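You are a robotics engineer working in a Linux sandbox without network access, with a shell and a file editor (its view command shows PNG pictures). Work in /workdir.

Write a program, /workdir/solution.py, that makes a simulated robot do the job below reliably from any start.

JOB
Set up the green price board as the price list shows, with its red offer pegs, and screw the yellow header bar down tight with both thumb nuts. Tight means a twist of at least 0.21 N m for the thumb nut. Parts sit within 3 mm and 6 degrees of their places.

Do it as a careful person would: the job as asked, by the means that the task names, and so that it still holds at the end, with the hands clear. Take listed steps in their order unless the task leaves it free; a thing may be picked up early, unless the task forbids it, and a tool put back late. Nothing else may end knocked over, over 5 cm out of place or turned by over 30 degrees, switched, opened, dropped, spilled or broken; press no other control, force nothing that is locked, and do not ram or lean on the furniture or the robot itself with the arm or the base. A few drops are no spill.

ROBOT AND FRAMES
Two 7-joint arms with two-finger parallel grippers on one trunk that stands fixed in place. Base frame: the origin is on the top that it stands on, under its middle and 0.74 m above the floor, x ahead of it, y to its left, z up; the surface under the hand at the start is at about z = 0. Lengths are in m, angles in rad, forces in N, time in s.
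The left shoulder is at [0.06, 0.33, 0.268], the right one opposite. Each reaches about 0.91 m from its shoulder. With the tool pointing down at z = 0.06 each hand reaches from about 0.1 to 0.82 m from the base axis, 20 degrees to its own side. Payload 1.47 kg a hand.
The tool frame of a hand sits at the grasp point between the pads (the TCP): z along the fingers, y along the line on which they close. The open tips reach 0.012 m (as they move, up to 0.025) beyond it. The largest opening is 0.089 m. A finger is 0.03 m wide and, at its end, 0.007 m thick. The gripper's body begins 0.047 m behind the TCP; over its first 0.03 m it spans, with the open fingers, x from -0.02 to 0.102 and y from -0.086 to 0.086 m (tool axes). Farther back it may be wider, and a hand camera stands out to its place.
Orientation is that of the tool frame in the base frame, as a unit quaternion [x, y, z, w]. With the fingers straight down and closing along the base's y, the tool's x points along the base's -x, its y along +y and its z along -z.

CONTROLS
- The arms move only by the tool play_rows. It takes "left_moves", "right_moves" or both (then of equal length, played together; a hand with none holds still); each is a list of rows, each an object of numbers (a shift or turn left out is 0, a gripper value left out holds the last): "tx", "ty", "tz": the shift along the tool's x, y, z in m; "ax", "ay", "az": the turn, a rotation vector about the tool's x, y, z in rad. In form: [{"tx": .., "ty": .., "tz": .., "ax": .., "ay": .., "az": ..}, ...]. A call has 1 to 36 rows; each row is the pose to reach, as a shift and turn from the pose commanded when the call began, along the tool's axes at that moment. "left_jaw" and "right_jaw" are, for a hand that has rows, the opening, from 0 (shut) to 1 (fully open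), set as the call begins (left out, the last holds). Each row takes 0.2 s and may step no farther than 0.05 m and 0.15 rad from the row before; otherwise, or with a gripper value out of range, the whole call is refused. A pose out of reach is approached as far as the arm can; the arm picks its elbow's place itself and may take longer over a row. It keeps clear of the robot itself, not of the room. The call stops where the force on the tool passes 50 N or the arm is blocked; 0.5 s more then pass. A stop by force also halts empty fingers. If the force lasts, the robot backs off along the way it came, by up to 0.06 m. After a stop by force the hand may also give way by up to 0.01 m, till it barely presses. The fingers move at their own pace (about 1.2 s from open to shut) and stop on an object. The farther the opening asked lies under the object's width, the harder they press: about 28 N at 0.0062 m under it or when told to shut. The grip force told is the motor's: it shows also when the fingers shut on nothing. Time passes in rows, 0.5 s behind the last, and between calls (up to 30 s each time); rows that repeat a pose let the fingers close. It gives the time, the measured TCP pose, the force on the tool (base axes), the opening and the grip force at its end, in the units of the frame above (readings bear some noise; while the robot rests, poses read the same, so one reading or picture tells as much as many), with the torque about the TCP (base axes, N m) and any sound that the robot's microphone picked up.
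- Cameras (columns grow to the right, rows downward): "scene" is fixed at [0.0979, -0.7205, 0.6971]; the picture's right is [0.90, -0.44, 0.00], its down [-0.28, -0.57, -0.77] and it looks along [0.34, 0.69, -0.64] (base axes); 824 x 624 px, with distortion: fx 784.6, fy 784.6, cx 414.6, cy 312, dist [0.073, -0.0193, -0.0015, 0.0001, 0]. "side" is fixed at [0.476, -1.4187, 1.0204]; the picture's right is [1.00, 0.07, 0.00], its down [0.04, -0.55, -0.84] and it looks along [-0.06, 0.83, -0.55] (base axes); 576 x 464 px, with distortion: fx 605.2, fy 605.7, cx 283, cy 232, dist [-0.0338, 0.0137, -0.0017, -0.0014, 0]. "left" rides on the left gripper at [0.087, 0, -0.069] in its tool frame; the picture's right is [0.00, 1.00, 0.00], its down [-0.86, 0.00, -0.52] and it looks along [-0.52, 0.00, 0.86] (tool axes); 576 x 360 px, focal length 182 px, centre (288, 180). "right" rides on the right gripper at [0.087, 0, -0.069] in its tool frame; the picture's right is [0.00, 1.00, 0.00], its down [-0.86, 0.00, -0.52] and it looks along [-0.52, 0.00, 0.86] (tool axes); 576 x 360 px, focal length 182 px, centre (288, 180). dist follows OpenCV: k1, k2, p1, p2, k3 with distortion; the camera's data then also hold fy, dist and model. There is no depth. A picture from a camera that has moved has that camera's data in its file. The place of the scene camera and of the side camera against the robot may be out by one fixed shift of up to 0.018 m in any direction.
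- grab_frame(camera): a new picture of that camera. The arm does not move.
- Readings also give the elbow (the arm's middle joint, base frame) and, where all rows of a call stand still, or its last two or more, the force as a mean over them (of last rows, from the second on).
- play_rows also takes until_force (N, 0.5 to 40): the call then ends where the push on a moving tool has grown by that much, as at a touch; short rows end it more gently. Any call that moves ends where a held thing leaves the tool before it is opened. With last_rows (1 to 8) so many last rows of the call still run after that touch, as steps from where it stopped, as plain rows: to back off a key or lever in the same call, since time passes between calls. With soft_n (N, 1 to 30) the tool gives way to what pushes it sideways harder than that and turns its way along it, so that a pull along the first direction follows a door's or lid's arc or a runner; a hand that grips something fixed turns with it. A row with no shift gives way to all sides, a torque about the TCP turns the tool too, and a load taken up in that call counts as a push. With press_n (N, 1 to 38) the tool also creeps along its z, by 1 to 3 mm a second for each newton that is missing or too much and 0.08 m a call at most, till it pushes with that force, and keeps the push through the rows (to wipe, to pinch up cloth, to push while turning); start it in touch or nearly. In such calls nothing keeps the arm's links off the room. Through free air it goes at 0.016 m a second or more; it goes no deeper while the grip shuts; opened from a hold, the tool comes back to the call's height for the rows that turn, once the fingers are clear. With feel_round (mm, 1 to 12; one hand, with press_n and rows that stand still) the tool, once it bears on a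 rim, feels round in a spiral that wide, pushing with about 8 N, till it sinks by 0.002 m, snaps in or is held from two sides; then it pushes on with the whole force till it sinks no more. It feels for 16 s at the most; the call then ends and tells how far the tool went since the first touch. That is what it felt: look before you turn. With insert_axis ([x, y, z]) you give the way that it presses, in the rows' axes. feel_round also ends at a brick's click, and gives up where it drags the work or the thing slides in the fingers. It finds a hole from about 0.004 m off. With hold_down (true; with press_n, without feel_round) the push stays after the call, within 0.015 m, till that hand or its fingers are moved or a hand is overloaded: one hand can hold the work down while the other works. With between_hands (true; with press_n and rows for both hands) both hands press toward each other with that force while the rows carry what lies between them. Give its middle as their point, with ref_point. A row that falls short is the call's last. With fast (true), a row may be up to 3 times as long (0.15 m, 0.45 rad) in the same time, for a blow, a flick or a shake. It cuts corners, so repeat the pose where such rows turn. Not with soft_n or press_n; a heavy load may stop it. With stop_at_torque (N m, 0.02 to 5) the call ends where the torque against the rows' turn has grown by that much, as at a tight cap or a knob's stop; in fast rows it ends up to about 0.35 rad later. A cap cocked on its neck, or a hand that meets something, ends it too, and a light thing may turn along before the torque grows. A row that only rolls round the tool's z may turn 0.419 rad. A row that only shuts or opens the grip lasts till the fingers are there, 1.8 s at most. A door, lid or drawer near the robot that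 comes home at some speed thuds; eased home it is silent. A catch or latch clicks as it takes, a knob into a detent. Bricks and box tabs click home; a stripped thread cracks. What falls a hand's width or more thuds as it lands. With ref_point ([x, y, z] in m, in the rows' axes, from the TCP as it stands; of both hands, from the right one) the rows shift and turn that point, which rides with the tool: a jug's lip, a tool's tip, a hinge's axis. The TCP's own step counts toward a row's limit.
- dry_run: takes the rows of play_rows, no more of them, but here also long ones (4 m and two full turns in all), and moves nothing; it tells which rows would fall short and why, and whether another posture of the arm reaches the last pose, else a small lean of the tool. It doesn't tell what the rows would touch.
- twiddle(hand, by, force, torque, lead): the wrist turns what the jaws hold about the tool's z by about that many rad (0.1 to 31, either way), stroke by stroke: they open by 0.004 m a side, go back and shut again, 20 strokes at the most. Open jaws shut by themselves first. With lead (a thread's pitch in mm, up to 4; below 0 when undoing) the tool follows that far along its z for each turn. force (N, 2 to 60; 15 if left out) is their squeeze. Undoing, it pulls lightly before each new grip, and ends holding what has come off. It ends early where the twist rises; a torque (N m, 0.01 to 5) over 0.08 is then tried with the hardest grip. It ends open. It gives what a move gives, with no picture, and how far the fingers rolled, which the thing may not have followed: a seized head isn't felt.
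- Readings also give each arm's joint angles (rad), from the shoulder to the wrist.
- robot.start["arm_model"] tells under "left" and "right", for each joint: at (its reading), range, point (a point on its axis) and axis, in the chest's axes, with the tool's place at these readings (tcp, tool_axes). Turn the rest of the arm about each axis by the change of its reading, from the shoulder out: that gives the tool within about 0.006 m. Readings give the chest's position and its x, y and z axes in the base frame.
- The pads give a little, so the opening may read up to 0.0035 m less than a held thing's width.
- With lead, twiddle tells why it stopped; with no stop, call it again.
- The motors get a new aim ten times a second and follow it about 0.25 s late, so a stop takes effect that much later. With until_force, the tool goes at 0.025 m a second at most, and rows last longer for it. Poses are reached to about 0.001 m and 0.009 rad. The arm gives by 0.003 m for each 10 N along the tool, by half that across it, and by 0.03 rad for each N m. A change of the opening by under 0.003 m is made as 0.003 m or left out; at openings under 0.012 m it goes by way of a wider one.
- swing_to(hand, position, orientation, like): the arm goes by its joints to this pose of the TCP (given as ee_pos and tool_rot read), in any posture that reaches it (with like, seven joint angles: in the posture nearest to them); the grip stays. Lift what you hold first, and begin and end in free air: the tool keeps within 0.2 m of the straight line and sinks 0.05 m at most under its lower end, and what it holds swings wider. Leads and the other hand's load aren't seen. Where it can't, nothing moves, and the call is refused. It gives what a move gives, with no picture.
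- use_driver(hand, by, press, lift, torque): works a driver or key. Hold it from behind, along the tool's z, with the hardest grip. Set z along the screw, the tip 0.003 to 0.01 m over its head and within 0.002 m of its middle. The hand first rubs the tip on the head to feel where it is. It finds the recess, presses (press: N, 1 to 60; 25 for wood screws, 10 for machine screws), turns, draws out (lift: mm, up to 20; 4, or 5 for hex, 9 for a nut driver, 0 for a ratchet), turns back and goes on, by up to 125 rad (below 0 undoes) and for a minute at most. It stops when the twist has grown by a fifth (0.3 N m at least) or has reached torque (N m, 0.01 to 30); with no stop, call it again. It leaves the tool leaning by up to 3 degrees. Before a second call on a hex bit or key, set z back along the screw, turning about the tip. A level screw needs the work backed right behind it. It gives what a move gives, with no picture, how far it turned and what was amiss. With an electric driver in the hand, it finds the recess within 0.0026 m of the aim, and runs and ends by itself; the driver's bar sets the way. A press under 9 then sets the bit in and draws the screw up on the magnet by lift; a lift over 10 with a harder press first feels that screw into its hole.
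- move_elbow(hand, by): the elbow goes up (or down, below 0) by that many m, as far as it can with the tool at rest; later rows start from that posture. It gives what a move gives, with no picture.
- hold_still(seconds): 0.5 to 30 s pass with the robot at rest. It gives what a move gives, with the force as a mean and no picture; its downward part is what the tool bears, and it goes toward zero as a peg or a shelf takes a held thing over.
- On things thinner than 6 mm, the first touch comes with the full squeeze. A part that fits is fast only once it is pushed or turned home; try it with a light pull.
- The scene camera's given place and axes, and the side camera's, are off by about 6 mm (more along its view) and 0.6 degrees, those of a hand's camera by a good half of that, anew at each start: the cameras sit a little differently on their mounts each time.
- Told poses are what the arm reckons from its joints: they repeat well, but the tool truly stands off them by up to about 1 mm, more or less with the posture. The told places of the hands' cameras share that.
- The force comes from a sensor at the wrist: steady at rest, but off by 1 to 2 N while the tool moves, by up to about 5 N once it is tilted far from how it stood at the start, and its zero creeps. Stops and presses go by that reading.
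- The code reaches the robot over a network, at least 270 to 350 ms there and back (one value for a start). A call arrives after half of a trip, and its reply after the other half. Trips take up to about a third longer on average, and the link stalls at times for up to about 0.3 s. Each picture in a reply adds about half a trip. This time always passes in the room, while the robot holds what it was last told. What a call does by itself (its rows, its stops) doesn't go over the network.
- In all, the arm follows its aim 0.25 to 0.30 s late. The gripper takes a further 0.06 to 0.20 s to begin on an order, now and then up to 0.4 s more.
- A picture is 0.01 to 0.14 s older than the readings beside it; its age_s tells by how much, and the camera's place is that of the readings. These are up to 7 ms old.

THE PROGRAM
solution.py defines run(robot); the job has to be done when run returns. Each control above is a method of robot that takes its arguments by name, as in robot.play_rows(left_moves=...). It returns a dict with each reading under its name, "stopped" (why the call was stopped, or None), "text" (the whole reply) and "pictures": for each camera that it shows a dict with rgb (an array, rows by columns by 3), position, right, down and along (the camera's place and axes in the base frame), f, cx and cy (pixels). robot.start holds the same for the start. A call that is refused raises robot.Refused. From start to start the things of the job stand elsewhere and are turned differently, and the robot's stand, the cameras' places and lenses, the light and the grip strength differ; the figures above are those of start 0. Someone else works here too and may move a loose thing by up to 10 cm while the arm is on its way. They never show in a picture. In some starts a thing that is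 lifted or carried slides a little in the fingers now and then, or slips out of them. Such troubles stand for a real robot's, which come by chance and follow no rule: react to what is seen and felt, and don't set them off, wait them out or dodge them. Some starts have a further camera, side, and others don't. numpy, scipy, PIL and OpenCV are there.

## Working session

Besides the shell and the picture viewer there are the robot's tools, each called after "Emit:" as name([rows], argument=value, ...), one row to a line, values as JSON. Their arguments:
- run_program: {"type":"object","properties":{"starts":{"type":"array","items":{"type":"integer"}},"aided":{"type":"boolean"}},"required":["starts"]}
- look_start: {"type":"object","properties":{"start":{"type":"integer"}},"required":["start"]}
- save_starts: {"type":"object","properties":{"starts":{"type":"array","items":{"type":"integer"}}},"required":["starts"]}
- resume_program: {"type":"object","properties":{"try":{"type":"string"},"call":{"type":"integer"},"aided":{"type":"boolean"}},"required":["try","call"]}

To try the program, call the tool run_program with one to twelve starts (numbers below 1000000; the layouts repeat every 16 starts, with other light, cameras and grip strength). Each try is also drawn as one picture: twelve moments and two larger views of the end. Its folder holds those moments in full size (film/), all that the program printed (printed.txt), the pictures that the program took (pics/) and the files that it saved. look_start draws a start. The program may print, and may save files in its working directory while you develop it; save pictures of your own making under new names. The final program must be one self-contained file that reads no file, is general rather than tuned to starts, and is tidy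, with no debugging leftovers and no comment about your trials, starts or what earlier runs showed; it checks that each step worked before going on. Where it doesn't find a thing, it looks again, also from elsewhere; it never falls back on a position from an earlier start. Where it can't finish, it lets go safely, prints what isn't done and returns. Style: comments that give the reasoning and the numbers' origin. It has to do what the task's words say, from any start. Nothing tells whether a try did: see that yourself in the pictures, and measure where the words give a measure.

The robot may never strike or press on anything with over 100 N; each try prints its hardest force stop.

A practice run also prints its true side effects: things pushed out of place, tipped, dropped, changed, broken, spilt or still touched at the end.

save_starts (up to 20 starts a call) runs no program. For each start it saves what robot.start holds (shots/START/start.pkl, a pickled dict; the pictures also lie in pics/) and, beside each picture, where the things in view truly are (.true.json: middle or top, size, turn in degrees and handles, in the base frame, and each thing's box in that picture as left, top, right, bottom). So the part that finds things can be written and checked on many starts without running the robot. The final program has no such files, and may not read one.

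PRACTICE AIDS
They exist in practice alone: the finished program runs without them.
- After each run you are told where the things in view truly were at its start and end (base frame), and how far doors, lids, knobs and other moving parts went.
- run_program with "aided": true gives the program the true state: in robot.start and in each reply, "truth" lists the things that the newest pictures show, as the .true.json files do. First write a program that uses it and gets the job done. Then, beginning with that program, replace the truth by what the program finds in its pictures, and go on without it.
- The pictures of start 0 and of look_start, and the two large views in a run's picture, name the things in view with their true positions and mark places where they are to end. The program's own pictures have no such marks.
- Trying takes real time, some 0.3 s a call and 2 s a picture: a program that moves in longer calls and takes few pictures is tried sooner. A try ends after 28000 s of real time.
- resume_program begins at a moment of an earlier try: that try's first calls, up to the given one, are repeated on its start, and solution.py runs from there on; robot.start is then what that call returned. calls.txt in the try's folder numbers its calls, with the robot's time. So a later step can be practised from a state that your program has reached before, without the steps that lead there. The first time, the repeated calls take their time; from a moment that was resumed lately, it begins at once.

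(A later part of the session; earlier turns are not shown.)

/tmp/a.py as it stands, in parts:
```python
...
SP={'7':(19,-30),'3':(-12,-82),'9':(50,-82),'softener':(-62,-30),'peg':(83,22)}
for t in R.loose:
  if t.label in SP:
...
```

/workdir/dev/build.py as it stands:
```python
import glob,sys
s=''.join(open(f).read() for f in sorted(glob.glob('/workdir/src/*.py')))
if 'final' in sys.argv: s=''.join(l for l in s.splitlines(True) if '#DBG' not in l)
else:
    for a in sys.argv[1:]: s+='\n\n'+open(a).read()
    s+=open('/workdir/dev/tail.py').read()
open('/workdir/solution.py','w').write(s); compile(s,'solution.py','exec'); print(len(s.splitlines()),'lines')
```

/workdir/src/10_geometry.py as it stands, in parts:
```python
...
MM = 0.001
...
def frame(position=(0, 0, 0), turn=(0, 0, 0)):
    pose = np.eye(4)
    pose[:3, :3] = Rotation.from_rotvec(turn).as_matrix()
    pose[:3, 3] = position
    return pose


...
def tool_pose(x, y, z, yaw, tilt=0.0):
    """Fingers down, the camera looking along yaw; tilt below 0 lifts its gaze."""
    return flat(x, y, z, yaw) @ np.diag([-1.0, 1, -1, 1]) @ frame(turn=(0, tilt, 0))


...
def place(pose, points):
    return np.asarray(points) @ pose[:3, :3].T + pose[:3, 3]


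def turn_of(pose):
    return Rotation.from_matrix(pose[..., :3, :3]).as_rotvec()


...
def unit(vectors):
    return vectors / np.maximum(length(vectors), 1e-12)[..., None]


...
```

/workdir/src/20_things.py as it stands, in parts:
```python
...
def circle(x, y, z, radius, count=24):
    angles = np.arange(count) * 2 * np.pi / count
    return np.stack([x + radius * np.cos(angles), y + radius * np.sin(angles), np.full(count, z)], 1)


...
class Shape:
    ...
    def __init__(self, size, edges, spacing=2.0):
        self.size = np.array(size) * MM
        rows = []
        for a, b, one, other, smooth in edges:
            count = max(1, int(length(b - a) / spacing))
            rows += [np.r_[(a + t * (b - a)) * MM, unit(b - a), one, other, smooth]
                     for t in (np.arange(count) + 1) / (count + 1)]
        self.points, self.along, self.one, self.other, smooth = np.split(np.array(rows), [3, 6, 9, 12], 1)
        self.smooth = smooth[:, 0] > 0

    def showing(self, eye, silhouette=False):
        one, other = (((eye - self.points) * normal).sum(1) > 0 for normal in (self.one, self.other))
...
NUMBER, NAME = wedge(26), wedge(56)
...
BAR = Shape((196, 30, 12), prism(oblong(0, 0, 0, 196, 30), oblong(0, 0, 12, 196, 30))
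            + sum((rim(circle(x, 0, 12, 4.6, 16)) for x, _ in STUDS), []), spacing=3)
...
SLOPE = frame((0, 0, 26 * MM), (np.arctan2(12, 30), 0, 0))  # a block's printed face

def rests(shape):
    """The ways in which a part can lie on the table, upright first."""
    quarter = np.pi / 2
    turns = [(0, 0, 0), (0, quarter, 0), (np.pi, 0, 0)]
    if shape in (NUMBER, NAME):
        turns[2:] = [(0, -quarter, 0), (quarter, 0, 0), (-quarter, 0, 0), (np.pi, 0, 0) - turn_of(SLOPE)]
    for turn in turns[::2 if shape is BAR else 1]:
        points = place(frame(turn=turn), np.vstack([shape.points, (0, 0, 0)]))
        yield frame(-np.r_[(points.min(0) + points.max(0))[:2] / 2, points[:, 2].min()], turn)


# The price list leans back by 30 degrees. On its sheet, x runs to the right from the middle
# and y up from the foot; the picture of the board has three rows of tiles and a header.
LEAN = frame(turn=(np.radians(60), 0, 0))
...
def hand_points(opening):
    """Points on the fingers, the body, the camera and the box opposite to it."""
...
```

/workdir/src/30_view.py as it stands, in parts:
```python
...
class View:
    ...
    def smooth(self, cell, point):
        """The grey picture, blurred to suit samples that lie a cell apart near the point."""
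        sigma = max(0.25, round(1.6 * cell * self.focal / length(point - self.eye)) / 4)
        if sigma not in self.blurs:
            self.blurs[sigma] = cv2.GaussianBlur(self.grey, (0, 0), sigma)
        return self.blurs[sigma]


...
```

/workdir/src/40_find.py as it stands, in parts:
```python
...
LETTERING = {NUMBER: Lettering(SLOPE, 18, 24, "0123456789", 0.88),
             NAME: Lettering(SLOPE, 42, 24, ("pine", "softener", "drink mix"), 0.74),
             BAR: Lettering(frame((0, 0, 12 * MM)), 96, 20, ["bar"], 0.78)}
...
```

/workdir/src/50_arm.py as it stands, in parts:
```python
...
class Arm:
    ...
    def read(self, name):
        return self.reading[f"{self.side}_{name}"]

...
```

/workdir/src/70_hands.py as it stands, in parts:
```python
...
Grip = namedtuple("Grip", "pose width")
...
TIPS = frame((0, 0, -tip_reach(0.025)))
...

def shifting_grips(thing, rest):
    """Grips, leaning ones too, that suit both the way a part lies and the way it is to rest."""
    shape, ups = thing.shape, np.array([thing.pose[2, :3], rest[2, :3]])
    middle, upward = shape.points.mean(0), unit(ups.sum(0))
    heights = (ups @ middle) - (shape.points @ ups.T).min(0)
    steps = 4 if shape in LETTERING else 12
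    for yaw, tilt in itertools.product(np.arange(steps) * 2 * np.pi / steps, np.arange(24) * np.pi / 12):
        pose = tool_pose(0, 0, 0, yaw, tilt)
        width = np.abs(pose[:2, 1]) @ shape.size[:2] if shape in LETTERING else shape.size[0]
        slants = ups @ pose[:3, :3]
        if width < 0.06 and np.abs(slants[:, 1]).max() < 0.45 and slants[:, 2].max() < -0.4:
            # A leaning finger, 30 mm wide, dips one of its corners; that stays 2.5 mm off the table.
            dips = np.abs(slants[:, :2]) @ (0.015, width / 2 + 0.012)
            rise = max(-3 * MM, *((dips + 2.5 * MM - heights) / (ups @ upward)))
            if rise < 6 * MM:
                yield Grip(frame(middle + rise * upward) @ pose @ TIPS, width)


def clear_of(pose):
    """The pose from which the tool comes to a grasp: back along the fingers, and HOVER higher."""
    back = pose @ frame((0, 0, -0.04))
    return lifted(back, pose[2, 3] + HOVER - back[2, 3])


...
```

```bash
cd /workdir && python - <<'E'
def sub(f,a,b):
    s=open(f).read(); assert s.count(a)==1,(f,a,s.count(a)); open(f,'w').write(s.replace(a,b))
f='/workdir/src/70_hands.py'
s=open(f).read(); a=s.index('def shifting_grips'); b=s.index('def clear_of')
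s=s[:a]+'''def shifting_grips(thing, rest):
    """Grips, leaning ones too, that suit both the way a part lies and the way it is to rest."""
    shape, ups = thing.shape, np.array([thing.pose[2, :3], rest[2, :3]])
    middle, upward = shape.points.mean(0), unit(ups.sum(0))
    floors = (shape.hull @ ups.T).min(0)
    steps = 4 if shape in LETTERING else 12
    for yaw, tilt in itertools.product(np.arange(steps) * 2 * np.pi / steps, np.arange(24) * np.pi / 12):
        pose = frame(middle) @ tool_pose(0, 0, 0, yaw, tilt) @ TIPS
        width = np.abs(pose[:2, 1]) @ shape.size[:2] if shape in LETTERING else shape.size[0]
        slants = ups @ pose[:3, :3]
        if width < 0.06 and (np.abs(slants[:, 1]) < (0.45, 0.05)).all() and slants[:, 2].max() < -0.4:
            # The fingertips reach up to 3 mm past the middle, and the whole hand stays off the table.
            lowest = (place(pose, hand_points(width)) @ ups.T).min(0) - floors
            rise = max(-3 * MM, *((2.5 * MM - lowest) / (ups @ upward)))
            if rise < 6 * MM:
                yield Grip(frame(rise * upward) @ pose, width)


'''+s[b:]
open(f,'w').write(s)
f='/workdir/src/20_things.py'
sub(f,'''        self.smooth = smooth[:, 0] > 0
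''','''        self.smooth = smooth[:, 0] > 0
        self.hull = np.vstack([self.points, (0, 0, 0)])
''')
s=open(f).read(); a=s.index('def rests'); b=s.index('# The price list leans')
s=s[:a]+'''def rests(shape):
    """The ways in which a part can lie on the table, upright first."""
    quarters = np.arange(4) * np.pi / 2
    leans = [np.pi - turn_of(SLOPE)[0] if shape in (NUMBER, NAME) else np.pi]
    turns = [(0, 0, 0)] + [(lean, 0, 0) for lean in leans]
    if shape is not BAR:
        turns += [np.pi / 2 * np.array([np.cos(way), np.sin(way), 0]) for way in quarters]
    for turn in turns:
        points = place(frame(turn=turn), shape.hull)
        yield frame(-np.r_[(points.min(0) + points.max(0))[:2] / 2, points[:, 2].min()], turn)


'''+s[b:]
s=s.replace('''    quarters = np.arange(4) * np.pi / 2
    leans = [np.pi - turn_of(SLOPE)[0] if shape in (NUMBER, NAME) else np.pi]
    turns = [(0, 0, 0)] + [(lean, 0, 0) for lean in leans]
    if shape is not BAR:
        turns += [np.pi / 2 * np.array([np.cos(way), np.sin(way), 0]) for way in quarters]
''','''    turns = [(0, 0, 0), (np.pi - turn_of(SLOPE)[0] * (shape in (NUMBER, NAME)), 0, 0)]
    if shape is not BAR:
        turns += list(circle(0, 0, 0, np.pi / 2, 4))
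''')
open(f,'w').write(s)
E
sed -i 's/^for t in R.loose:/for t in []:/; /free_spots/d' /tmp/a.py; python /tmp/a.py | sed 's/np.float64//g'; python dev/build.py
```

```text
-1.0 0.9999999988396906
1.0 -0.999999998778863
[array([-0., -0., -0., -0.]), array([  -0.,    6.,   24., -180.]), array([-0., 16., 15., -0.]), array([-16.,   0.,  13.,  -0.]), array([ -0., -16.,  15.,  29.]), array([16., -0., 13., -0.])]
[array([-0., -0., -0., -0.]), array([  -0.,    0.,   24., -180.]), array([-0., 12.,  9., -0.]), array([-12.,   0.,   9.,  -0.]), array([ -0., -12.,   9.,  29.]), array([12., -0.,  9., -0.])]
1 [ 0.   0.4 -0.9] 69 23.1 [0. 1. 0.] [(-38.0), (30.0)] 3.4 s
1 [0. 1. 0.] 22 4.3 [0. 0. 1.] [(-30.0), (60.0)] 1.6 s
1 [-1.  0.  0.] 10 4.2 [0. 0. 1.] [(-30.0), (60.0)] 1.3 s
1 [-0. -1.  0.] 19 4.9 [0. 0. 1.] [(45.0), (-45.0)] 1.5 s
1 [ 1. -0.  0.] none
pine [ 0.   0.4 -0.9] 45 22.8 [0. 1. 0.] [(-38.0), (30.0)] 3.2 s
pine [0. 1. 0.] 16 4.0 [0. 0. 1.] [(45.0), (-45.0)] 1.4 s
pine [-1.  0.  0.] 32 3.9 [0. 0. 1.] [(45.0), (-45.0)] 2.1 s
pine [-0. -1.  0.] none
pine [ 1. -0.  0.] none
peg [ 0.  0. -1.] none
peg [0. 1. 0.] 11 4.2 [0. 0. 1.] [(45.0), (-45.0)] 1.2 s
peg [-1.  0.  0.] 10 4.2 [0. 0. 1.] [(45.0), (-45.0)] 1.2 s
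peg [-0. -1.  0.] 17 4.4 [0. 0. 1.] [(45.0), (-45.0)] 1.6 s
peg [ 1. -0.  0.] none
nut [ 0.  0. -1.] 8 24.4 [ 1. -0.  0.] [(-30.0), (60.0)] 1.8 s
nut [0. 1. 0.] 18 4.2 [0. 0. 1.] [(45.0), (-45.0)] 0.9 s
nut [-1.  0.  0.] 6 4.2 [0. 0. 1.] [(45.0), (-45.0)] 0.5 s
nut [-0. -1.  0.] 12 4.3 [0. 0. 1.] [(45.0), (-45.0)] 1.0 s
nut [ 1. -0.  0.] none
1565 lines
```

Emit:
run_program(starts=[40,21])

```text
start 40: the program ran to its end; ended at 352 s after 150 calls; force stops 0; side effects: none; picture: runs/024_start40/film.png
truly, at the start (base frame, m): price board middle [0.286, 0.022, 0.023], turned 5.0 degrees; pine name block middle [0.304, -0.154, 0.016], turned -95.0 degrees; number one block middle [0.349, 0.234, 0.016], turned -80.0 degrees; number two block middle [0.314, 0.354, 0.016], turned -58.0 degrees; number zero block middle [0.404, 0.174, 0.016], turned -98.0 degrees; offer peg middle [0.068, -0.082, 0.012], turned -153.0 degrees; softener name block middle [0.437, -0.063, 0.016], turned -84.0 degrees; number one block middle [0.296, 0.199, 0.016], turned -88.0 degrees; number seven block middle [0.13, 0.045, 0.016], turned -101.0 degrees; number five block middle [0.408, 0.262, 0.016], turned -100.0 degrees; drink mix name block middle [0.218, -0.165, 0.016], turned -56.0 degrees; number three block middle [0.22, 0.185, 0.016], turned -73.0 degrees; number four block middle [0.354, 0.18, 0.016], turned -94.0 degrees; number nine block middle [0.136, 0.131, 0.016], turned -73.0 degrees; offer peg middle [0.353, -0.217, 0.012], turned -98.0 degrees; header bar middle [0.432, -0.242, 0.006], turned -84.0 degrees
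truly, at the end (base frame, m): price board middle [0.28, 0.023, 0.023], turned 5.0 degrees; pine name block middle [0.304, -0.154, 0.016], turned -95.0 degrees; number one block middle [0.349, 0.234, 0.016], turned -80.0 degrees; number two block middle [0.297, 0.047, 0.027], turned 5.0 degrees; number zero block middle [0.404, 0.174, 0.016], turned -98.0 degrees; offer peg middle [0.068, -0.082, 0.012], turned -153.0 degrees; softener name block middle [0.437, -0.063, 0.016], turned -84.0 degrees; number one block middle [0.296, 0.199, 0.016], turned -88.0 degrees; number seven block middle [0.159, -0.028, 0.016], turned 88.0 degrees; number five block middle [0.408, 0.262, 0.016], turned -100.0 degrees; drink mix name block middle [0.218, -0.165, 0.016], turned -56.0 degrees; number three block middle [0.22, 0.185, 0.016], turned -73.0 degrees; number four block middle [0.354, 0.18, 0.016], turned -94.0 degrees; number nine block middle [0.136, 0.131, 0.016], turned -73.0 degrees; offer peg middle [0.353, -0.217, 0.012], turned -98.0 degrees; header bar middle [0.432, -0.242, 0.006], turned -84.0 degrees
EXC  self.play(self.rows(part), part[-1], **options) or self.reading["stopped"]:
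           ~~~~~~~~~^^^^^^^^^^^^^^^^^^^^^^^^^^^^^^^^^^^^^^
  File "solution.py", line 846, in play
    raise Slipped(f"the {self.held.label} slipped out of the fingers")
<run_path>.Slipped: the 7 slipped out of the fingers

start 21: the program ran to its end; ended at 146 s after 76 calls; force stops 0; side effects: none; picture: runs/024_start21/film.png
truly, at the start (base frame, m): price board middle [0.396, 0.004, 0.023], turned -89.0 degrees; pine name block middle [0.315, -0.161, 0.016], turned -91.0 degrees; number one block middle [0.414, 0.251, 0.016], turned -104.0 degrees; number two block middle [0.25, 0.336, 0.016], turned -123.0 degrees; number zero block middle [0.46, 0.164, 0.016], turned -80.0 degrees; offer peg middle [0.217, -0.335, 0.012], turned 178.0 degrees; softener name block middle [0.421, -0.156, 0.016], turned -75.0 degrees; number one block middle [0.198, 0.06, 0.016], turned -87.0 degrees; number seven block middle [0.214, 0.143, 0.016], turned -106.0 degrees; number five block middle [0.505, 0.242, 0.016], turned -88.0 degrees; drink mix name block middle [0.213, -0.15, 0.016], turned -105.0 degrees; number three block middle [0.331, 0.314, 0.016], turned -111.0 degrees; number four block middle [0.329, 0.188, 0.016], turned -115.0 degrees; number nine block middle [0.229, 0.214, 0.016], turned -71.0 degrees; offer peg middle [0.144, 0.057, 0.012], turned -169.0 degrees; header bar middle [0.337, -0.241, 0.006], turned -179.0 degrees
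truly, at the end (base frame, m): price board middle [0.396, 0.004, 0.023], turned -89.0 degrees; pine name block middle [0.315, -0.161, 0.016], turned -91.0 degrees; number one block middle [0.414, 0.251, 0.016], turned -104.0 degrees; number two block middle [0.25, 0.336, 0.016], turned -123.0 degrees; number zero block middle [0.46, 0.164, 0.016], turned -80.0 degrees; offer peg middle [0.217, -0.335, 0.012], turned 178.0 degrees; softener name block middle [0.421, -0.156, 0.016], turned -75.0 degrees; number one block middle [0.198, 0.06, 0.016], turned -87.0 degrees; number seven block middle [0.214, 0.143, 0.016], turned -106.0 degrees; number five block middle [0.505, 0.242, 0.016], turned -88.0 degrees; drink mix name block middle [0.213, -0.15, 0.016], turned -105.0 degrees; number three block middle [0.331, 0.314, 0.016], turned -111.0 degrees; number four block middle [0.329, 0.188, 0.016], turned -115.0 degrees; number nine block middle [0.229, 0.214, 0.016], turned -71.0 degrees; offer peg middle [0.144, 0.057, 0.012], turned -169.0 degrees; header bar middle [0.337, -0.241, 0.006], turned -179.0 degrees
EXC ion.py", line 1546, in run
    Job(robot).do()
    ~~~~~~~~~~~~~^^
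  File "solution.py", line 1539, in do
    self.survey(0.36)
    ~~~~~~~~~~~^^^^^^
  File "solution.py", line 1392, in survey
    raise Trouble("the price list could not be read")
<run_path>.Trouble: the price list could not be read
```

```bash
cd /workdir && ls && ls runs | tail -8 && wc -l src/* && ls runs/024_start40 runs/024_start21
```

```text
dev
exp
pics
runs
shots
solution.py
src
start0
view
019_start8
020_start8
021_start8
022_start8
023_start5
023_start8
024_start21
024_start40
   98 src/10_geometry.py
  165 src/20_things.py
  198 src/30_view.py
   91 src/35_prints.py
  148 src/40_find.py
  197 src/50_arm.py
  146 src/60_room.py
  248 src/70_hands.py
  255 src/80_job.py
 1546 total
runs/024_start21:
calls.txt
film
film.png
log.txt
pics
pics.pkl
printed.txt
solution.py

runs/024_start40:
calls.txt
film
film.png
log.txt
pics
pics.pkl
printed.txt
solution.py
```

```bash
cd /workdir && cat src/10_geometry* src/20_things*
```

```text
import itertools
from collections import namedtuple

import cv2
import numpy as np
from scipy import ndimage
from scipy.spatial.transform import Rotation

MM = 0.001
inv = np.linalg.inv


class Trouble(Exception):
    """A step did not work out."""


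class BoardLost(Trouble):
    """The board is not where it was last seen."""


class Slipped(Trouble):
    """A part has left the fingers."""


# --------------------------------------------------------------------------------------
# Poses are 4 x 4 matrices. A thing's own frame has its origin in the middle of its foot,
# x along the way its print reads, y toward the top of the print, and z up.
# --------------------------------------------------------------------------------------

def frame(position=(0, 0, 0), turn=(0, 0, 0)):
    pose = np.eye(4)
    pose[:3, :3] = Rotation.from_rotvec(turn).as_matrix()
    pose[:3, 3] = position
    return pose


def from_axes(position, axes):
    return frame(position, Rotation.from_matrix(np.transpose(axes)).as_rotvec())


def flat(x, y, z=0.0, yaw=0.0):
    return frame((x, y, z), (0, 0, yaw))


def tool_pose(x, y, z, yaw, tilt=0.0):
    """Fingers down, the camera looking along yaw; tilt below 0 lifts its gaze."""
    return flat(x, y, z, yaw) @ np.diag([-1.0, 1, -1, 1]) @ frame(turn=(0, tilt, 0))


def lifted(pose, height):
    return frame((0, 0, height)) @ pose


def place(pose, points):
    return np.asarray(points) @ pose[:3, :3].T + pose[:3, 3]


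def turn_of(pose):
    return Rotation.from_matrix(pose[..., :3, :3]).as_rotvec()


def yaw_of(pose):
    return np.arctan2(-pose[0, 1], pose[1, 1])


def wrap(angle):
    return (angle + np.pi) % (2 * np.pi) - np.pi


def length(vectors):
    return np.linalg.norm(vectors, axis=-1)


def unit(vectors):
    return vectors / np.maximum(length(vectors), 1e-12)[..., None]


def gap(a, b):
    """Distance and angle between two poses."""
    step = inv(a) @ b
    return length(step[:3, 3]), length(turn_of(step))


def line(a, b, step=0.02):
    """Poses on the straight way from a to b, without a."""
    move = inv(a) @ b
    distance, angle = gap(a, b)
    count = int(max(distance / step, angle / 0.14)) + 1
    return np.array([a @ frame(move[:3, 3] * t, turn_of(move) * t)
                     for t in np.arange(1, count + 1) / count])


def grid(*axes):
    return np.stack(np.meshgrid(*axes, indexing="ij"), -1)


def box_corners(xs, ys, zs):
    return grid(xs, ys, zs).reshape(-1, 3)


# --------------------------------------------------------------------------------------
# The things of the job. Sizes come from fitting these shapes to close pictures of them.
# --------------------------------------------------------------------------------------

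UP = np.array([0.0, 0.0, 1.0])


def oblong(x, y, z, width, depth):
    return np.array([(x + a * width / 2, y + b * depth / 2, z)
                     for a, b in ((-1, -1), (1, -1), (1, 1), (-1, 1))])


def circle(x, y, z, radius, count=24):
    angles = np.arange(count) * 2 * np.pi / count
    return np.stack([x + radius * np.cos(angles), y + radius * np.sin(angles), np.full(count, z)], 1)


def rim(corners):
    """Edges (start, end, normal on either side, smooth) of a figure on a level face."""
    return [(a, b, UP, UP, False) for a, b in zip(corners, np.roll(corners, -1, 0))]


def prism(foot, top, smooth=False):
    """Edges of a prism; the upright ones of a smooth prism show only where it turns away."""
    lid = unit(np.cross(top[1] - top[0], top[2] - top[1]))
    sides = unit(np.cross(np.roll(foot, -1, 0) - foot, UP))
    edges = []
    for i in range(len(foot)):
        edges += [(top[i - 1], top[i], lid, sides[i - 1], False),
                  (foot[i - 1], foot[i], -UP, sides[i - 1], False),
                  (foot[i], top[i], sides[i - 1], sides[i], smooth)]
    return edges


class Shape:
    """A size in mm, and points spread along the edges that a picture can show."""

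    def __init__(self, size, edges, spacing=2.0):
        self.size = np.array(size) * MM
        rows = []
        for a, b, one, other, smooth in edges:
            count = max(1, int(length(b - a) / spacing))
            rows += [np.r_[(a + t * (b - a)) * MM, unit(b - a), one, other, smooth]
                     for t in (np.arange(count) + 1) / (count + 1)]
        self.points, self.along, self.one, self.other, smooth = np.split(np.array(rows), [3, 6, 9, 12], 1)
        self.smooth = smooth[:, 0] > 0
        self.hull = np.vstack([self.points, (0, 0, 0)])

    def showing(self, eye, silhouette=False):
        one, other = (((eye - self.points) * normal).sum(1) > 0 for normal in (self.one, self.other))
        return np.where(self.smooth | silhouette, one != other, one | other)


def wedge(width):
    foot = oblong(0, 0, 0, width, 30)
    return Shape((width, 30, 32), prism(foot, foot + np.outer([20, 20, 32, 32], UP)))


ROWS, NAME_X, DIGIT_X, PEG_X = (22, -30, -82), -62, (-12, 19, 50), 83
STUDS = ((-80, 87), (80, 87))
BOARD_TOP, POCKET_FLOOR, STUD_TOP = 18 * MM, 11 * MM, 45 * MM
POCKETS = [oblong(x, y, 18, width, depth) for y in ROWS for x, width, depth in
           [(NAME_X, 57.3, 31.2), (PEG_X, 13, 13)] + [(x, 27.3, 31.2) for x in DIGIT_X]]
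BOARD = Shape((200, 218, 18), prism(oblong(0, 0, 0, 200, 218), oblong(0, 0, 18, 200, 218))
              + sum(map(rim, POCKETS), []), spacing=4)
STUD = Shape((8, 8, 27), prism(circle(0, 0, 10, 4), circle(0, 0, 26, 4), True))
NUMBER, NAME = wedge(26), wedge(56)
PEG = Shape((19, 19, 24), prism(circle(0, 0, 7.5, 9.5), circle(0, 0, 24, 9.5), True))
NUT = Shape((28, 28, 16), prism(circle(0, 0, 3.5, 13.75), circle(0, 0, 16, 13.75), True)
            + rim(circle(0, 0, 16, 4, 12)))
BAR = Shape((196, 30, 12), prism(oblong(0, 0, 0, 196, 30), oblong(0, 0, 12, 196, 30))
            + sum((rim(circle(x, 0, 12, 4.6, 16)) for x, _ in STUDS), []), spacing=3)

NUT_SEAT, PITCH = BOARD_TOP + BAR.size[2], 1.25 * MM  # the usual pitch of an 8 mm thread
SLOPE = frame((0, 0, 26 * MM), (np.arctan2(12, 30), 0, 0))  # a block's printed face


def rests(shape):
    """The ways in which a part can lie on the table, upright first."""
    turns = [(0, 0, 0), (np.pi - turn_of(SLOPE)[0] * (shape in (NUMBER, NAME)), 0, 0)]
    if shape is not BAR:
        turns += list(circle(0, 0, 0, np.pi / 2, 4))
    for turn in turns:
        points = place(frame(turn=turn), shape.hull)
        yield frame(-np.r_[(points.min(0) + points.max(0))[:2] / 2, points[:, 2].min()], turn)


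# The price list leans back by 30 degrees. On its sheet, x runs to the right from the middle
# and y up from the foot; the picture of the board has three rows of tiles and a header.
LEAN = frame(turn=(np.radians(60), 0, 0))
LIST_ROWS, LIST_NAME_X, LIST_DIGIT_X, LIST_PEG_X = (161, 101.8, 42.6), -142, (-85.2, -50, -14.8), 22.5
LIST_PANEL, LIST_HEADER = oblong(-71.5, 135.5, 0, 227, 247), oblong(-71.5, 232.5, 0, 220, 35)
LIST_TILES = [oblong(x, y, 0, width, 41.5) for y in LIST_ROWS for x, width in
              [(LIST_NAME_X, 64)] + [(x, 31.3) for x in LIST_DIGIT_X]]
SHEET = Shape((420, 302, 4), sum(map(rim, LIST_TILES + [LIST_PANEL]), []), spacing=6)

# A box that takes up room: the pose of its middle, and half its size.
Box = namedtuple("Box", "pose half")


class Thing:
    """A part; score tells how well it matched a picture, and seen_from how far off that was taken."""

    def __init__(self, label, shape, pose, score=0.0, seen_from=0.0):
        self.label, self.shape, self.pose, self.score, self.seen_from = label, shape, pose, score, seen_from

    def box(self):
        return Box(self.pose @ frame(UP * self.shape.size[2] / 2), self.shape.size / 2)

    def middle(self):
        return self.box().pose[:3, 3]

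    def overlaps(self, other):
        return min(distance_to(self.box(), other.middle()), distance_to(other.box(), self.middle())) < 6 * MM


def sheet_box(sheet):
    return Box(sheet @ frame((0, SHEET.size[1] / 2, -SHEET.size[2] / 2)), SHEET.size / 2)


def distance_to(box, points):
    """Distance of points from a box; below 0 inside it."""
    beyond = np.abs(place(inv(box.pose), points)) - box.half
    return length(np.maximum(beyond, 0)) + np.minimum(beyond.max(-1), 0)


def hull_of(box, margin=0.0):
    return place(box.pose, box_corners(*np.outer(box.half + margin, (-1, 1))))


# --------------------------------------------------------------------------------------
# The hand, in the tool's frame, as measured in pictures taken by the other hand
# --------------------------------------------------------------------------------------

FULL_OPENING = 0.089


def tip_reach(opening):
    """The fingers swing on 55 mm links: their tips reach 25 mm beyond the TCP, and 12 mm when open."""
    return np.sqrt(0.055 ** 2 - (opening / 2 - 0.009) ** 2) - 0.0299


def finger_boxes(opening):
    """Tip, shank and knuckle of both fingers, each as its ranges in x, y and z."""
    tip, pad = tip_reach(opening), opening / 2
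    parts = [(0.015, 0.0, 0.007, 0.0, 0.009), (0.015, 0.0, 0.013, 0.009, 0.045),
             (0.013, 0.0, 0.030, 0.045, 0.060), (0.008, 0.0, 0.050, 0.058, 0.095)]
    return [((-x, x), (side * (pad + inner), side * (pad + outer)), (tip - low, tip - high))
            for side in (-1, 1) for x, inner, outer, low, high in parts]


def hand_points(opening):
    """Points on the fingers, the body, the camera and the box opposite to it."""
    points = []
    for index, (xs, ys, zs) in enumerate(finger_boxes(opening)):
        across, up = ((7, 2), (7, 4), (3, 2), (2, 3))[index % 4]
        points.append(box_corners(np.linspace(*xs, across), ys, np.linspace(*zs, up)))
    points += [box_corners((-0.02, 0.02), (-0.04, 0, 0.04), [-0.047]),
               box_corners((-0.034, 0.034), (-0.052, 0, 0.052), (-0.062, -0.11)),
               box_corners((0.074, 0.09), (-0.014, 0.014), [-0.06]),
               box_corners([0.106], (-0.014, 0.014), (-0.075, -0.1)),
               box_corners([-0.06], (-0.017, 0.017), (-0.08, -0.13))]
    return np.vstack(points)
```

```bash
cd /workdir && cat src/30_view* src/35_prints* | cut -c1-220
```

```text
# --------------------------------------------------------------------------------------
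# Pictures, and fitting shapes to their edges
# --------------------------------------------------------------------------------------

class View:
    """A picture from a hand camera."""

    def __init__(self, picture, tool, opening, mount):
        self.rgb = picture["rgb"].astype(np.float32)
        self.grey = self.rgb @ np.float32([0.35, 0.5, 0.15])
        self.focal, self.centre = picture["f"], np.array([picture["cx"], picture["cy"]]) - 0.5
        # Hues that run from about -1 to 1 whatever the brightness.
        r, g, b = np.moveaxis(cv2.GaussianBlur(self.rgb, (0, 0), 0.8), 2, 0)
        self.green = np.clip(((g - r) / (g + r + 12) - 0.05) / 0.06, -1, 1)
        self.red, self.yellow = (r - np.maximum(g, b)) / (r + 20), (np.minimum(r, g) - b) / (g + 20)
        self.tool, self.opening, self.blurs = tool, opening, {}
        self.seat(mount)

    def seat(self, mount):
        """Put the camera at its pose on the tool, and mark the pixels that the hand itself covers."""
        self.camera = self.tool @ mount
        self.eye = self.camera[:3, 3]
        self.hand = np.zeros(self.grey.shape, np.uint8)
        body = ((-0.034, 0.034), (-0.055, 0.055), (-0.048, -0.062))
        for ranges in finger_boxes(self.opening) + [body]:
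            self.paint(self.hand, place(self.tool, box_corners(*ranges)))
        self.hand = cv2.dilate(self.hand, np.ones((7, 7), np.uint8))

    def project(self, points):
        seen = place(inv(self.camera), points)
        uv = seen[..., :2] / np.maximum(seen[..., 2:], 1e-4) * self.focal + self.centre
        return np.clip(uv, -3e4, 3e4).astype(np.float32)

    def paint(self, mask, corners, value=1):
        """Fill in the picture of a convex body, cut off where it runs behind the camera."""
        depth = place(inv(self.camera), corners)[:, 2] - 0.015
        points = list(corners[depth > 0])
        for i, j in zip(*np.nonzero((depth[:, None] > 0) & (depth[None] < 0))):
            points.append(corners[i] + (corners[j] - corners[i]) * depth[i] / (depth[i] - depth[j]))
        if points:
            cv2.fillConvexPoly(mask, cv2.convexHull(self.project(points).round().astype(np.int32)), value)

    def open_pixels(self, boxes=()):
        """1 where neither the hand nor one of the boxes is in the way."""
        mask = 1 - self.hand
        for box in boxes:
            self.paint(mask, hull_of(box, 2 * MM), 0)
        return cv2.copyMakeBorder(mask[3:-3, 3:-3], 3, 3, 3, 3, cv2.BORDER_CONSTANT, value=0)

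    def sample(self, image, points, how=cv2.INTER_LINEAR):
        return pixels(image, self.project(points), how)

    def smooth(self, cell, point):
        """The grey picture, blurred to suit samples that lie a cell apart near the point."""
        sigma = max(0.25, round(1.6 * cell * self.focal / length(point - self.eye)) / 4)
        if sigma not in self.blurs:
            self.blurs[sigma] = cv2.GaussianBlur(self.grey, (0, 0), sigma)
        return self.blurs[sigma]


def pixels(image, uv, how=cv2.INTER_LINEAR):
    """Values of an image at any array of places; 0 outside of it."""
    count = uv.size // 2
    sheet = np.zeros((count // 1024 + 1, 1024, 2), np.float32)
    sheet.reshape(-1, 2)[:count] = uv.reshape(-1, 2)
    values = cv2.remap(image, sheet, None, how)
    return values.reshape(-1, *image.shape[2:])[:count].reshape(uv.shape[:-1] + image.shape[2:])


def nearest_edges(view, image, points, along, reach):
    """For points on a shape's edges: the best colour step within reach (px) across each edge."""
    uv = view.project(points)
    tangent = unit(view.project(points + MM * along) - uv)
    normal = tangent[:, ::-1] * (1, -1)
    offsets = np.arange(-reach - 1, reach + 1.01, 0.25)
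    spots = uv[:, None] + normal[:, None] * offsets[:, None]
    profile = sum(pixels(image, spots + shift * tangent[:, None], cv2.INTER_CUBIC) for shift in (-1, 0, 1)) / 3
    step = length(profile[:, 4:] - profile[:, :-4])
    before, here, after, offsets = step[:, :-2], step[:, 1:-1], step[:, 2:], offsets[3:-3]
    merit = np.where((here >= before) & (here > after), here * np.exp(-0.5 * (offsets / reach) ** 2), 0)
    best = np.arange(len(uv)), merit.argmax(1)
    between = (before - after)[best] / np.minimum((before - 2 * here + after)[best], -1e-6)
    shift = offsets[best[1]] + 0.125 * np.clip(between, -1, 1)
    return uv + normal * shift[:, None], normal, np.where(merit[best] > 0, here[best], 0)


Fit = namedtuple("Fit", "pose support count correction")

# How far a fit may be expected to move: shifts (m) and turns (rad) in the thing's own frame.
ON_TABLE = (0.01, 0.01, 1e-6, 1e-6, 1e-6, 0.1)
ROUND_ON_TABLE = (0.01, 0.01, 1e-6, 1e-6, 1e-6, 1e-6)
FIXED = (1e-6,) * 6


def fit(views, masks, shape, pose, freedom, reaches, mount=FIXED):
    """Move a shape, and the camera on its mount if that is set free, onto the pictures' edges.

    The search narrows through the reaches (px); while they are wide it goes by the
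    silhouette alone, which is hard to mistake. support is the share of edges found in place.
    """
    stiffness = 1 / np.r_[freedom, mount] ** 2
    moved, correction = np.zeros(12), np.eye(4)
    cameras = [view.camera for view in views]
    for reach in reaches:
        found, count = [], 0
        for view, mask, camera in zip(views, masks, cameras):
            view.camera = camera @ correction
            eye = place(inv(pose), view.camera[:3, 3])
            use = shape.showing(eye, reach > 4) & (view.sample(mask, place(pose, shape.points), 0) > 0)
            if use.any():
                points = shape.points[use]
                image = 50 * view.green[..., None] if shape is BOARD and reach > 4 else view.rgb
                uv, normal, strength = nearest_edges(view, image, place(pose, points),
                                                     shape.along[use] @ pose[:3, :3].T, reach)
                # Grain makes steps of about 3 grey levels.
                good = strength > 4
                found.append((view, camera, points[good], uv[good], normal[good]))
                count += use.sum()
            view.camera = camera
        if count < 8:
            return Fit(pose, 0.0, count, correction)
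        for _ in range(3):
            misses, rates = [], []
            for view, camera, points, uv, normal in found:
                to_camera = inv(camera @ correction) @ pose
                seen = place(to_camera, points)
                slope = seen[:, :2] / seen[:, 2:]
                misses.append(((uv - slope * view.focal - view.centre) * normal).sum(1))
                pull = np.c_[normal, -(slope * normal).sum(1)] * view.focal / seen[:, 2:]
                own = pull @ to_camera[:3, :3]
                rates.append(np.hstack([own, np.cross(points, own), -pull, -np.cross(seen, pull)]))
            miss, rate = np.concatenate(misses), np.vstack(rates)
            spread = max(0.4, reach / 3)
            weight = 1 / (spread ** 2 + miss ** 2)
            step = np.linalg.solve((rate.T * weight) @ rate + np.diag(stiffness),
                                   (rate.T * weight) @ miss - stiffness * moved)
            moved += step
            pose = pose @ frame(step[:3], step[3:6])
            correction = correction @ frame(step[6:9], step[9:])
    return Fit(pose, (np.abs(miss) < 0.7).sum() / count, count, correction)


# --------------------------------------------------------------------------------------
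# Finding the price list and the board, the two green things
# --------------------------------------------------------------------------------------

def search_green(views, masks, points, weights, ranges, steps):
    """The x, y and yaw at which the points with a weight above 0 fall on green and the others don't."""
    maps = [view.green * mask for view, mask in zip(views, masks)]
    steps = np.array(steps)
    for _ in range(4):
        trials = grid(*[np.arange(low, high, step) for (low, high), step in zip(ranges, steps)])
        scores = np.zeros(trials.shape[:3])
        for k, yaw in enumerate(trials[0, 0, :, 2]):
            spots = (trials[:, :, k] * (1, 1, 0))[:, :, None] + place(flat(0, 0, 0, yaw), points)
            scores[:, :, k] = sum(view.sample(green, spots, 0) for view, green in zip(views, maps)) @ weights
        x, y, yaw = best = trials[np.unravel_index(scores.argmax(), scores.shape)]
        ranges, steps = np.c_[best - 2 * steps, best + 2.1 * steps], steps / 2
    return flat(x, y, 0, yaw), scores.max()


def within(corners, points):
    return ((points >= corners.min(0)) & (points <= corners.max(0)))[:, :2].all(1)


def find_sheet(views, board):
    """The price list's sheet, anywhere on the table in front and facing the robot; or None."""
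    points = box_corners(np.linspace(-200, 100, 18), np.linspace(20, 280, 14), [0.0])
    green = within(LIST_PANEL, points) & ~np.any([within(tile, points) for tile in LIST_TILES + [LIST_HEADER]], 0)
    weights = np.where(green, 1 / green.sum(), -1 / (~green).sum())
    masks = [view.open_pixels([Thing("board", BOARD, board).box()]) for view in views]
    foot, score = search_green(views, masks, place(LEAN, points * MM), weights,
                               [(0.3, 0.8), (-0.4, 0.45), (-2.2, -0.9)], (0.014, 0.014, 0.1))
    return foot @ LEAN if score > 1 else None


def find_board(views):
    """The board's place, up to a half turn; or None."""
    corners = oblong(0, 0, 18, 200, 218)
    points, weights = [], []
    # Points at several distances inside and outside of the outline guide wide and fine steps alike.
    for a, b in zip(corners, np.roll(corners, -1, 0)):
        for t, inward in zip(np.linspace(0.05, 0.95, 20), itertools.cycle((2, -16, 8, -4, 25, -2, 16, -8, 4, -25))):
            points.append(a + t * (b - a) + inward * unit(np.cross(UP, b - a)))
            weights.append(np.sign(inward) / 40)
    pose, score = search_green(views, [view.open_pixels() for view in views], np.array(points) * MM,
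                               weights, [(0.1, 0.65), (-0.4, 0.45), (0, np.pi)], (0.014, 0.014, 0.13))
    return pose if score > 1 else None


def fit_board(views, rough, blockers, mount=FIXED):
    """Of the ways round that the board may lie, the one whose pockets match."""
    masks = [view.open_pixels(blockers) for view in views]
    fits = [fit(views, masks, BOARD, rough @ flat(0, 0, 0, turn), ON_TABLE, (14, 8, 5, 3, 2, 1.2), mount)
            for turn in (0, np.pi)]
    return max(fits, key=lambda each: each.support)


# --------------------------------------------------------------------------------------
# Telling the parts apart. The prints were traced from close pictures, 1.25 mm to a character.
# --------------------------------------------------------------------------------------

PRINTS = {
    tuple("01234"): """
|            |            |            |            |            |
|   .+++.    |      ++.   |   ..++..   |   ..++..   |    ++++++  |
|  +######.  |     +##+   |  .######.  |  ++####+.  |    +#####  |
| .#######+  |   .+###+   | .+#######. | .#######+  |   .######  |
| +###++###. |  .#####+   | .###++###+ | +###++###. |   +######  |
| +##+  ###+ |  .#+###+   | +##+  +##+ | +##.  +##. |   +#++###  |
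| ###+  +##+ |  .. ###+   | +##+  +##+ | .++.  +##. |   ##+.###  |
| ###+  +##+ |     ###+   | +##+  +##+ |      .+##. |  .##..###  |
| ###+  +##+ |     ###+   | .++.  +##+ |     .+##+. |  +## .###  |
| ###.  +##+ |     ###+   |      .###. |     +###.  |  +#+ .###  |
| ###.  +##+ |     ###+   |      +##+  |     +###.  | .##+ .###  |
| ###.  +##+ |     ###+   |     .###.  |     .+##+  | .##. .###  |
| ###.  +##+ |     ###+   |    .+##+   |      .+##. | +##  .###  |
| +##+  +##+ |     ###+   |    +##+    | ...   +##. | +#+  .###  |
| +##+  +##+ |     ###+   |   +###.    | +#+.  +##. |.###..+###+ |
| +##+  +##+ |     ###+   |  .###.     |.+##.  +##. |.########## |
| +##+  ###+ |     ###+   |  +##+      | +##. .+##. |.########## |
| +###++###. |     ###+   | .###++..+. | +##+++###. |.++++++###+ |
| .#######+  |     ###+   | +########+ | .#######+  |      .###  |
|  +#####+.  |     ###+   | +########+ |  +#####+.  |      .###  |
|   ..++.    |     ++++   | .++++++++. |   ..++.    |      .+++  |
|            |            |            |            |            |""",
    tuple("56789"): """
|            |            |            |            |            |
| .++++++++. |   ......   | .......... |   ..++..   |    ....    |
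| +########. |  .#####+.  | +########+ |  .+####+.  |  .+####+.  |
| +########. |  +######+. | +########+ |  +######+  |  +######+. |
| +##+.....  | .##+..+##. | .+++++###+ | .###++###. | .###++###. |
| .##+       | +##+  +##. |      .###. | .##+  +##. | .##+  +##+ |
| .##+       | +##.  .... |      +##+  | .##+  +##. | +##+  .##+ |
| .###+##+.  | +##+       |     .###+  | .##+..+##. | +##+  .##+ |
| .#######+  | +##+       |     +###.  | .+##++##+. | +##+  +##+ |
| .###++###. | +##+++++.  |     +##+   |  .######.  | +##+  +##+ |
| .##+  +##+ | +#######+. |    .###.   |  .######.  | .###++###+ |
|  ..   +##+ | +###++###. |    +##+    |  +##++##+  | .+#######+ |
|       +##+ | +##+  +##+ |   .+##+    | .##+..+##. |  .+++++##+ |
| ...   +##+ | +##+  +##+ |   .###.    | .##+  +##. |       +##+ |
| +##.  +##+ | +##.  +##+ |   +###     | .##+  +##. |       +##+ |
| +##.  +##+ | +##.  +##+ |   +##+     | .##+  +##. | ....  .##+ |
| +##+  +##+ | +##+  +##. |  .###.     | .##+..+##. | .##+  +##+ |
| +###++###. | .###++###. |  .###.     | .###++###. | .##+..+##. |
| .#######+  | .+######+  |  +###.     |  +######+  | .+######+  |
|  +#####+.  |  .+####+.  |  +###      |  .+####+.  |  .+#####.  |
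|   ..++.    |    ....    |  ++++      |    .++.    |   ......   |
|            |            |            |            |            |""",
    ("pine", "softener", "drink mix"): """
|     ..+..  .. ..   .  ....+.     |                                      |                                        |
|     +#++## +# +#.  #. #+++..     |                                      |                                        |
|     ++  .# +# +##  #. #.         |                                      |  .    .                                |
|     ++  +# +# ++++ #. #+...      | ...  .+.  ..............    ... .... | +#+#..#++# # #+ +.#..#.  .#. #+.+ #..+ |
|     +####. +# +. # #. #++++      |+#+#.+#+#++#+++###+##+++#+.++##+.+#+#.| +. .#.+  #.# ##.+.++#.   .#+ #+.+ .#+  |
|     ++     +# +. ++#. #.         |+#+..#. +#+#.  .#. #+..+##.++#...+..++| ++  #.###. # +.++.+##.   .+++++.+  #+  |
|     +#     +# ++  ##. #+....     | .+#+#. .#+##+ .#. #++.++++#+#++.+### | ++ ++.+ +. # # +#.+..#   ..+#.+.# +++. |
|     .+     .+ ..  .+. .++++.     |++.#.#+.#+++   .#  #+..++.##+#...+..+.| +##+ .+  + + +  +.+. .+  ...+ ..+..  + |
|                                  | ++.  ++. ..    .  ++++.. ...+++..  ..|                                        |
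|                                  |                                      |                                        |
|                                  |                                      |                                        |
|                               .. |               +.   ..                |           ++#.+##.++#.                 |
| +###+ .###  +##+              +. |              .#+   #.                |             + # ++# .+  .#+#           |
| #.    #. #. #. #.    . .. ..  +. |               ++   +.                |            +. # ++# .+  +. #           |
| #++.  #  ++.#  ++    #++#++#. +. |               ++   +.                |            #  #.++#.+.  +..#           |
| ++.#+ #  ++.#  ++    #  #. ++ ++ |              .##.  ##++              |           .+  .#+ .#+    ++#           |
|    .# #  ++.#  +.    #  #. ++ +. |                      .               |                         .+++           |
| +. +# #. #. #. #.    #  #. ++ ++ |                                      |                          ..            |
| +###. .##+  +##+     #  #. ++ ++ |                                      |                                        |
|                                  |                                      |                                        |""",
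    ("bar",): """
|                                                                                          |
| .+++++  .+++  .+++..   +.+.  +. .++.++  .++.      ..+..  ..+... ...  ...    ....   ...   |
| +#####.+####+ .#####. .####..##..#+.#+ .####.     +####. +####+ .#+ .+##+. .###+  +###+  |
| +####+.##++##..#++##+ .####. +#..#+ ++ +#++#+     ++++#+ .+++++..#+ ++++#+ .++++ .+++++. |
|   +#.  ##..##..#+ +#+ .#++#. +#++#. ++ +#. ##.    ++..++..#. +#..#+ ++  ++ .+.   .+. ++. |
|  .##+  ##..##..#+ +#+ .#++#+ .##++. ++ +#+        +#. ++..#. +#..#. ++. ++ ++.   .++.    |
|   ##+ .##..##..#+ +#+ +#++#+ .+##+     .##+       +#..#+..+++++ .#. ++. .. .++..  +#+    |
|   ##+ .##..##..#+ +#+ +#+.#+  +##+      +##+      +#++#+ +++++. .#. ++.    .++#+  .+#+.  |
|   ##+ .##..##..#+ +#+ +#..#+  +##.       .##+     +#+##. +#+.++ .#. ++.    .++++   .+++  |
|  .##+ .##..##..#+ +#+ +#..#+  +##.     .. +##.    +#.    +#. ++ .#. ++. ++ .+.    . .++. |
|  .##+  ##..##..## +#+ +#++##. .##.     ##. ##.    +#.    +#+ ++ .#..++. ++ .+.   .#. ++. |
|  .##+  ##..##..#+ +#+.+#####. .##      +#. ##.    +#.    +#+ ++ .#..++. ++ .+.   .+. .+. |
|  .##+  ###### .#####+.##..##. .##      +#++#+     +#.    +#+ ++ .#+ ++++++ .++++..+++++. |
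|  .##+  .####+ .#####..##  +#. .##.     .####+     +#.    +#+ +#..#+ .+##+. .#+++. ++##+  |
|   .+.   ....  .....  ...  ...  ..        ...      ..     ... ..  ..   ..   .....    .    |
|                                                                                          |"""}
```

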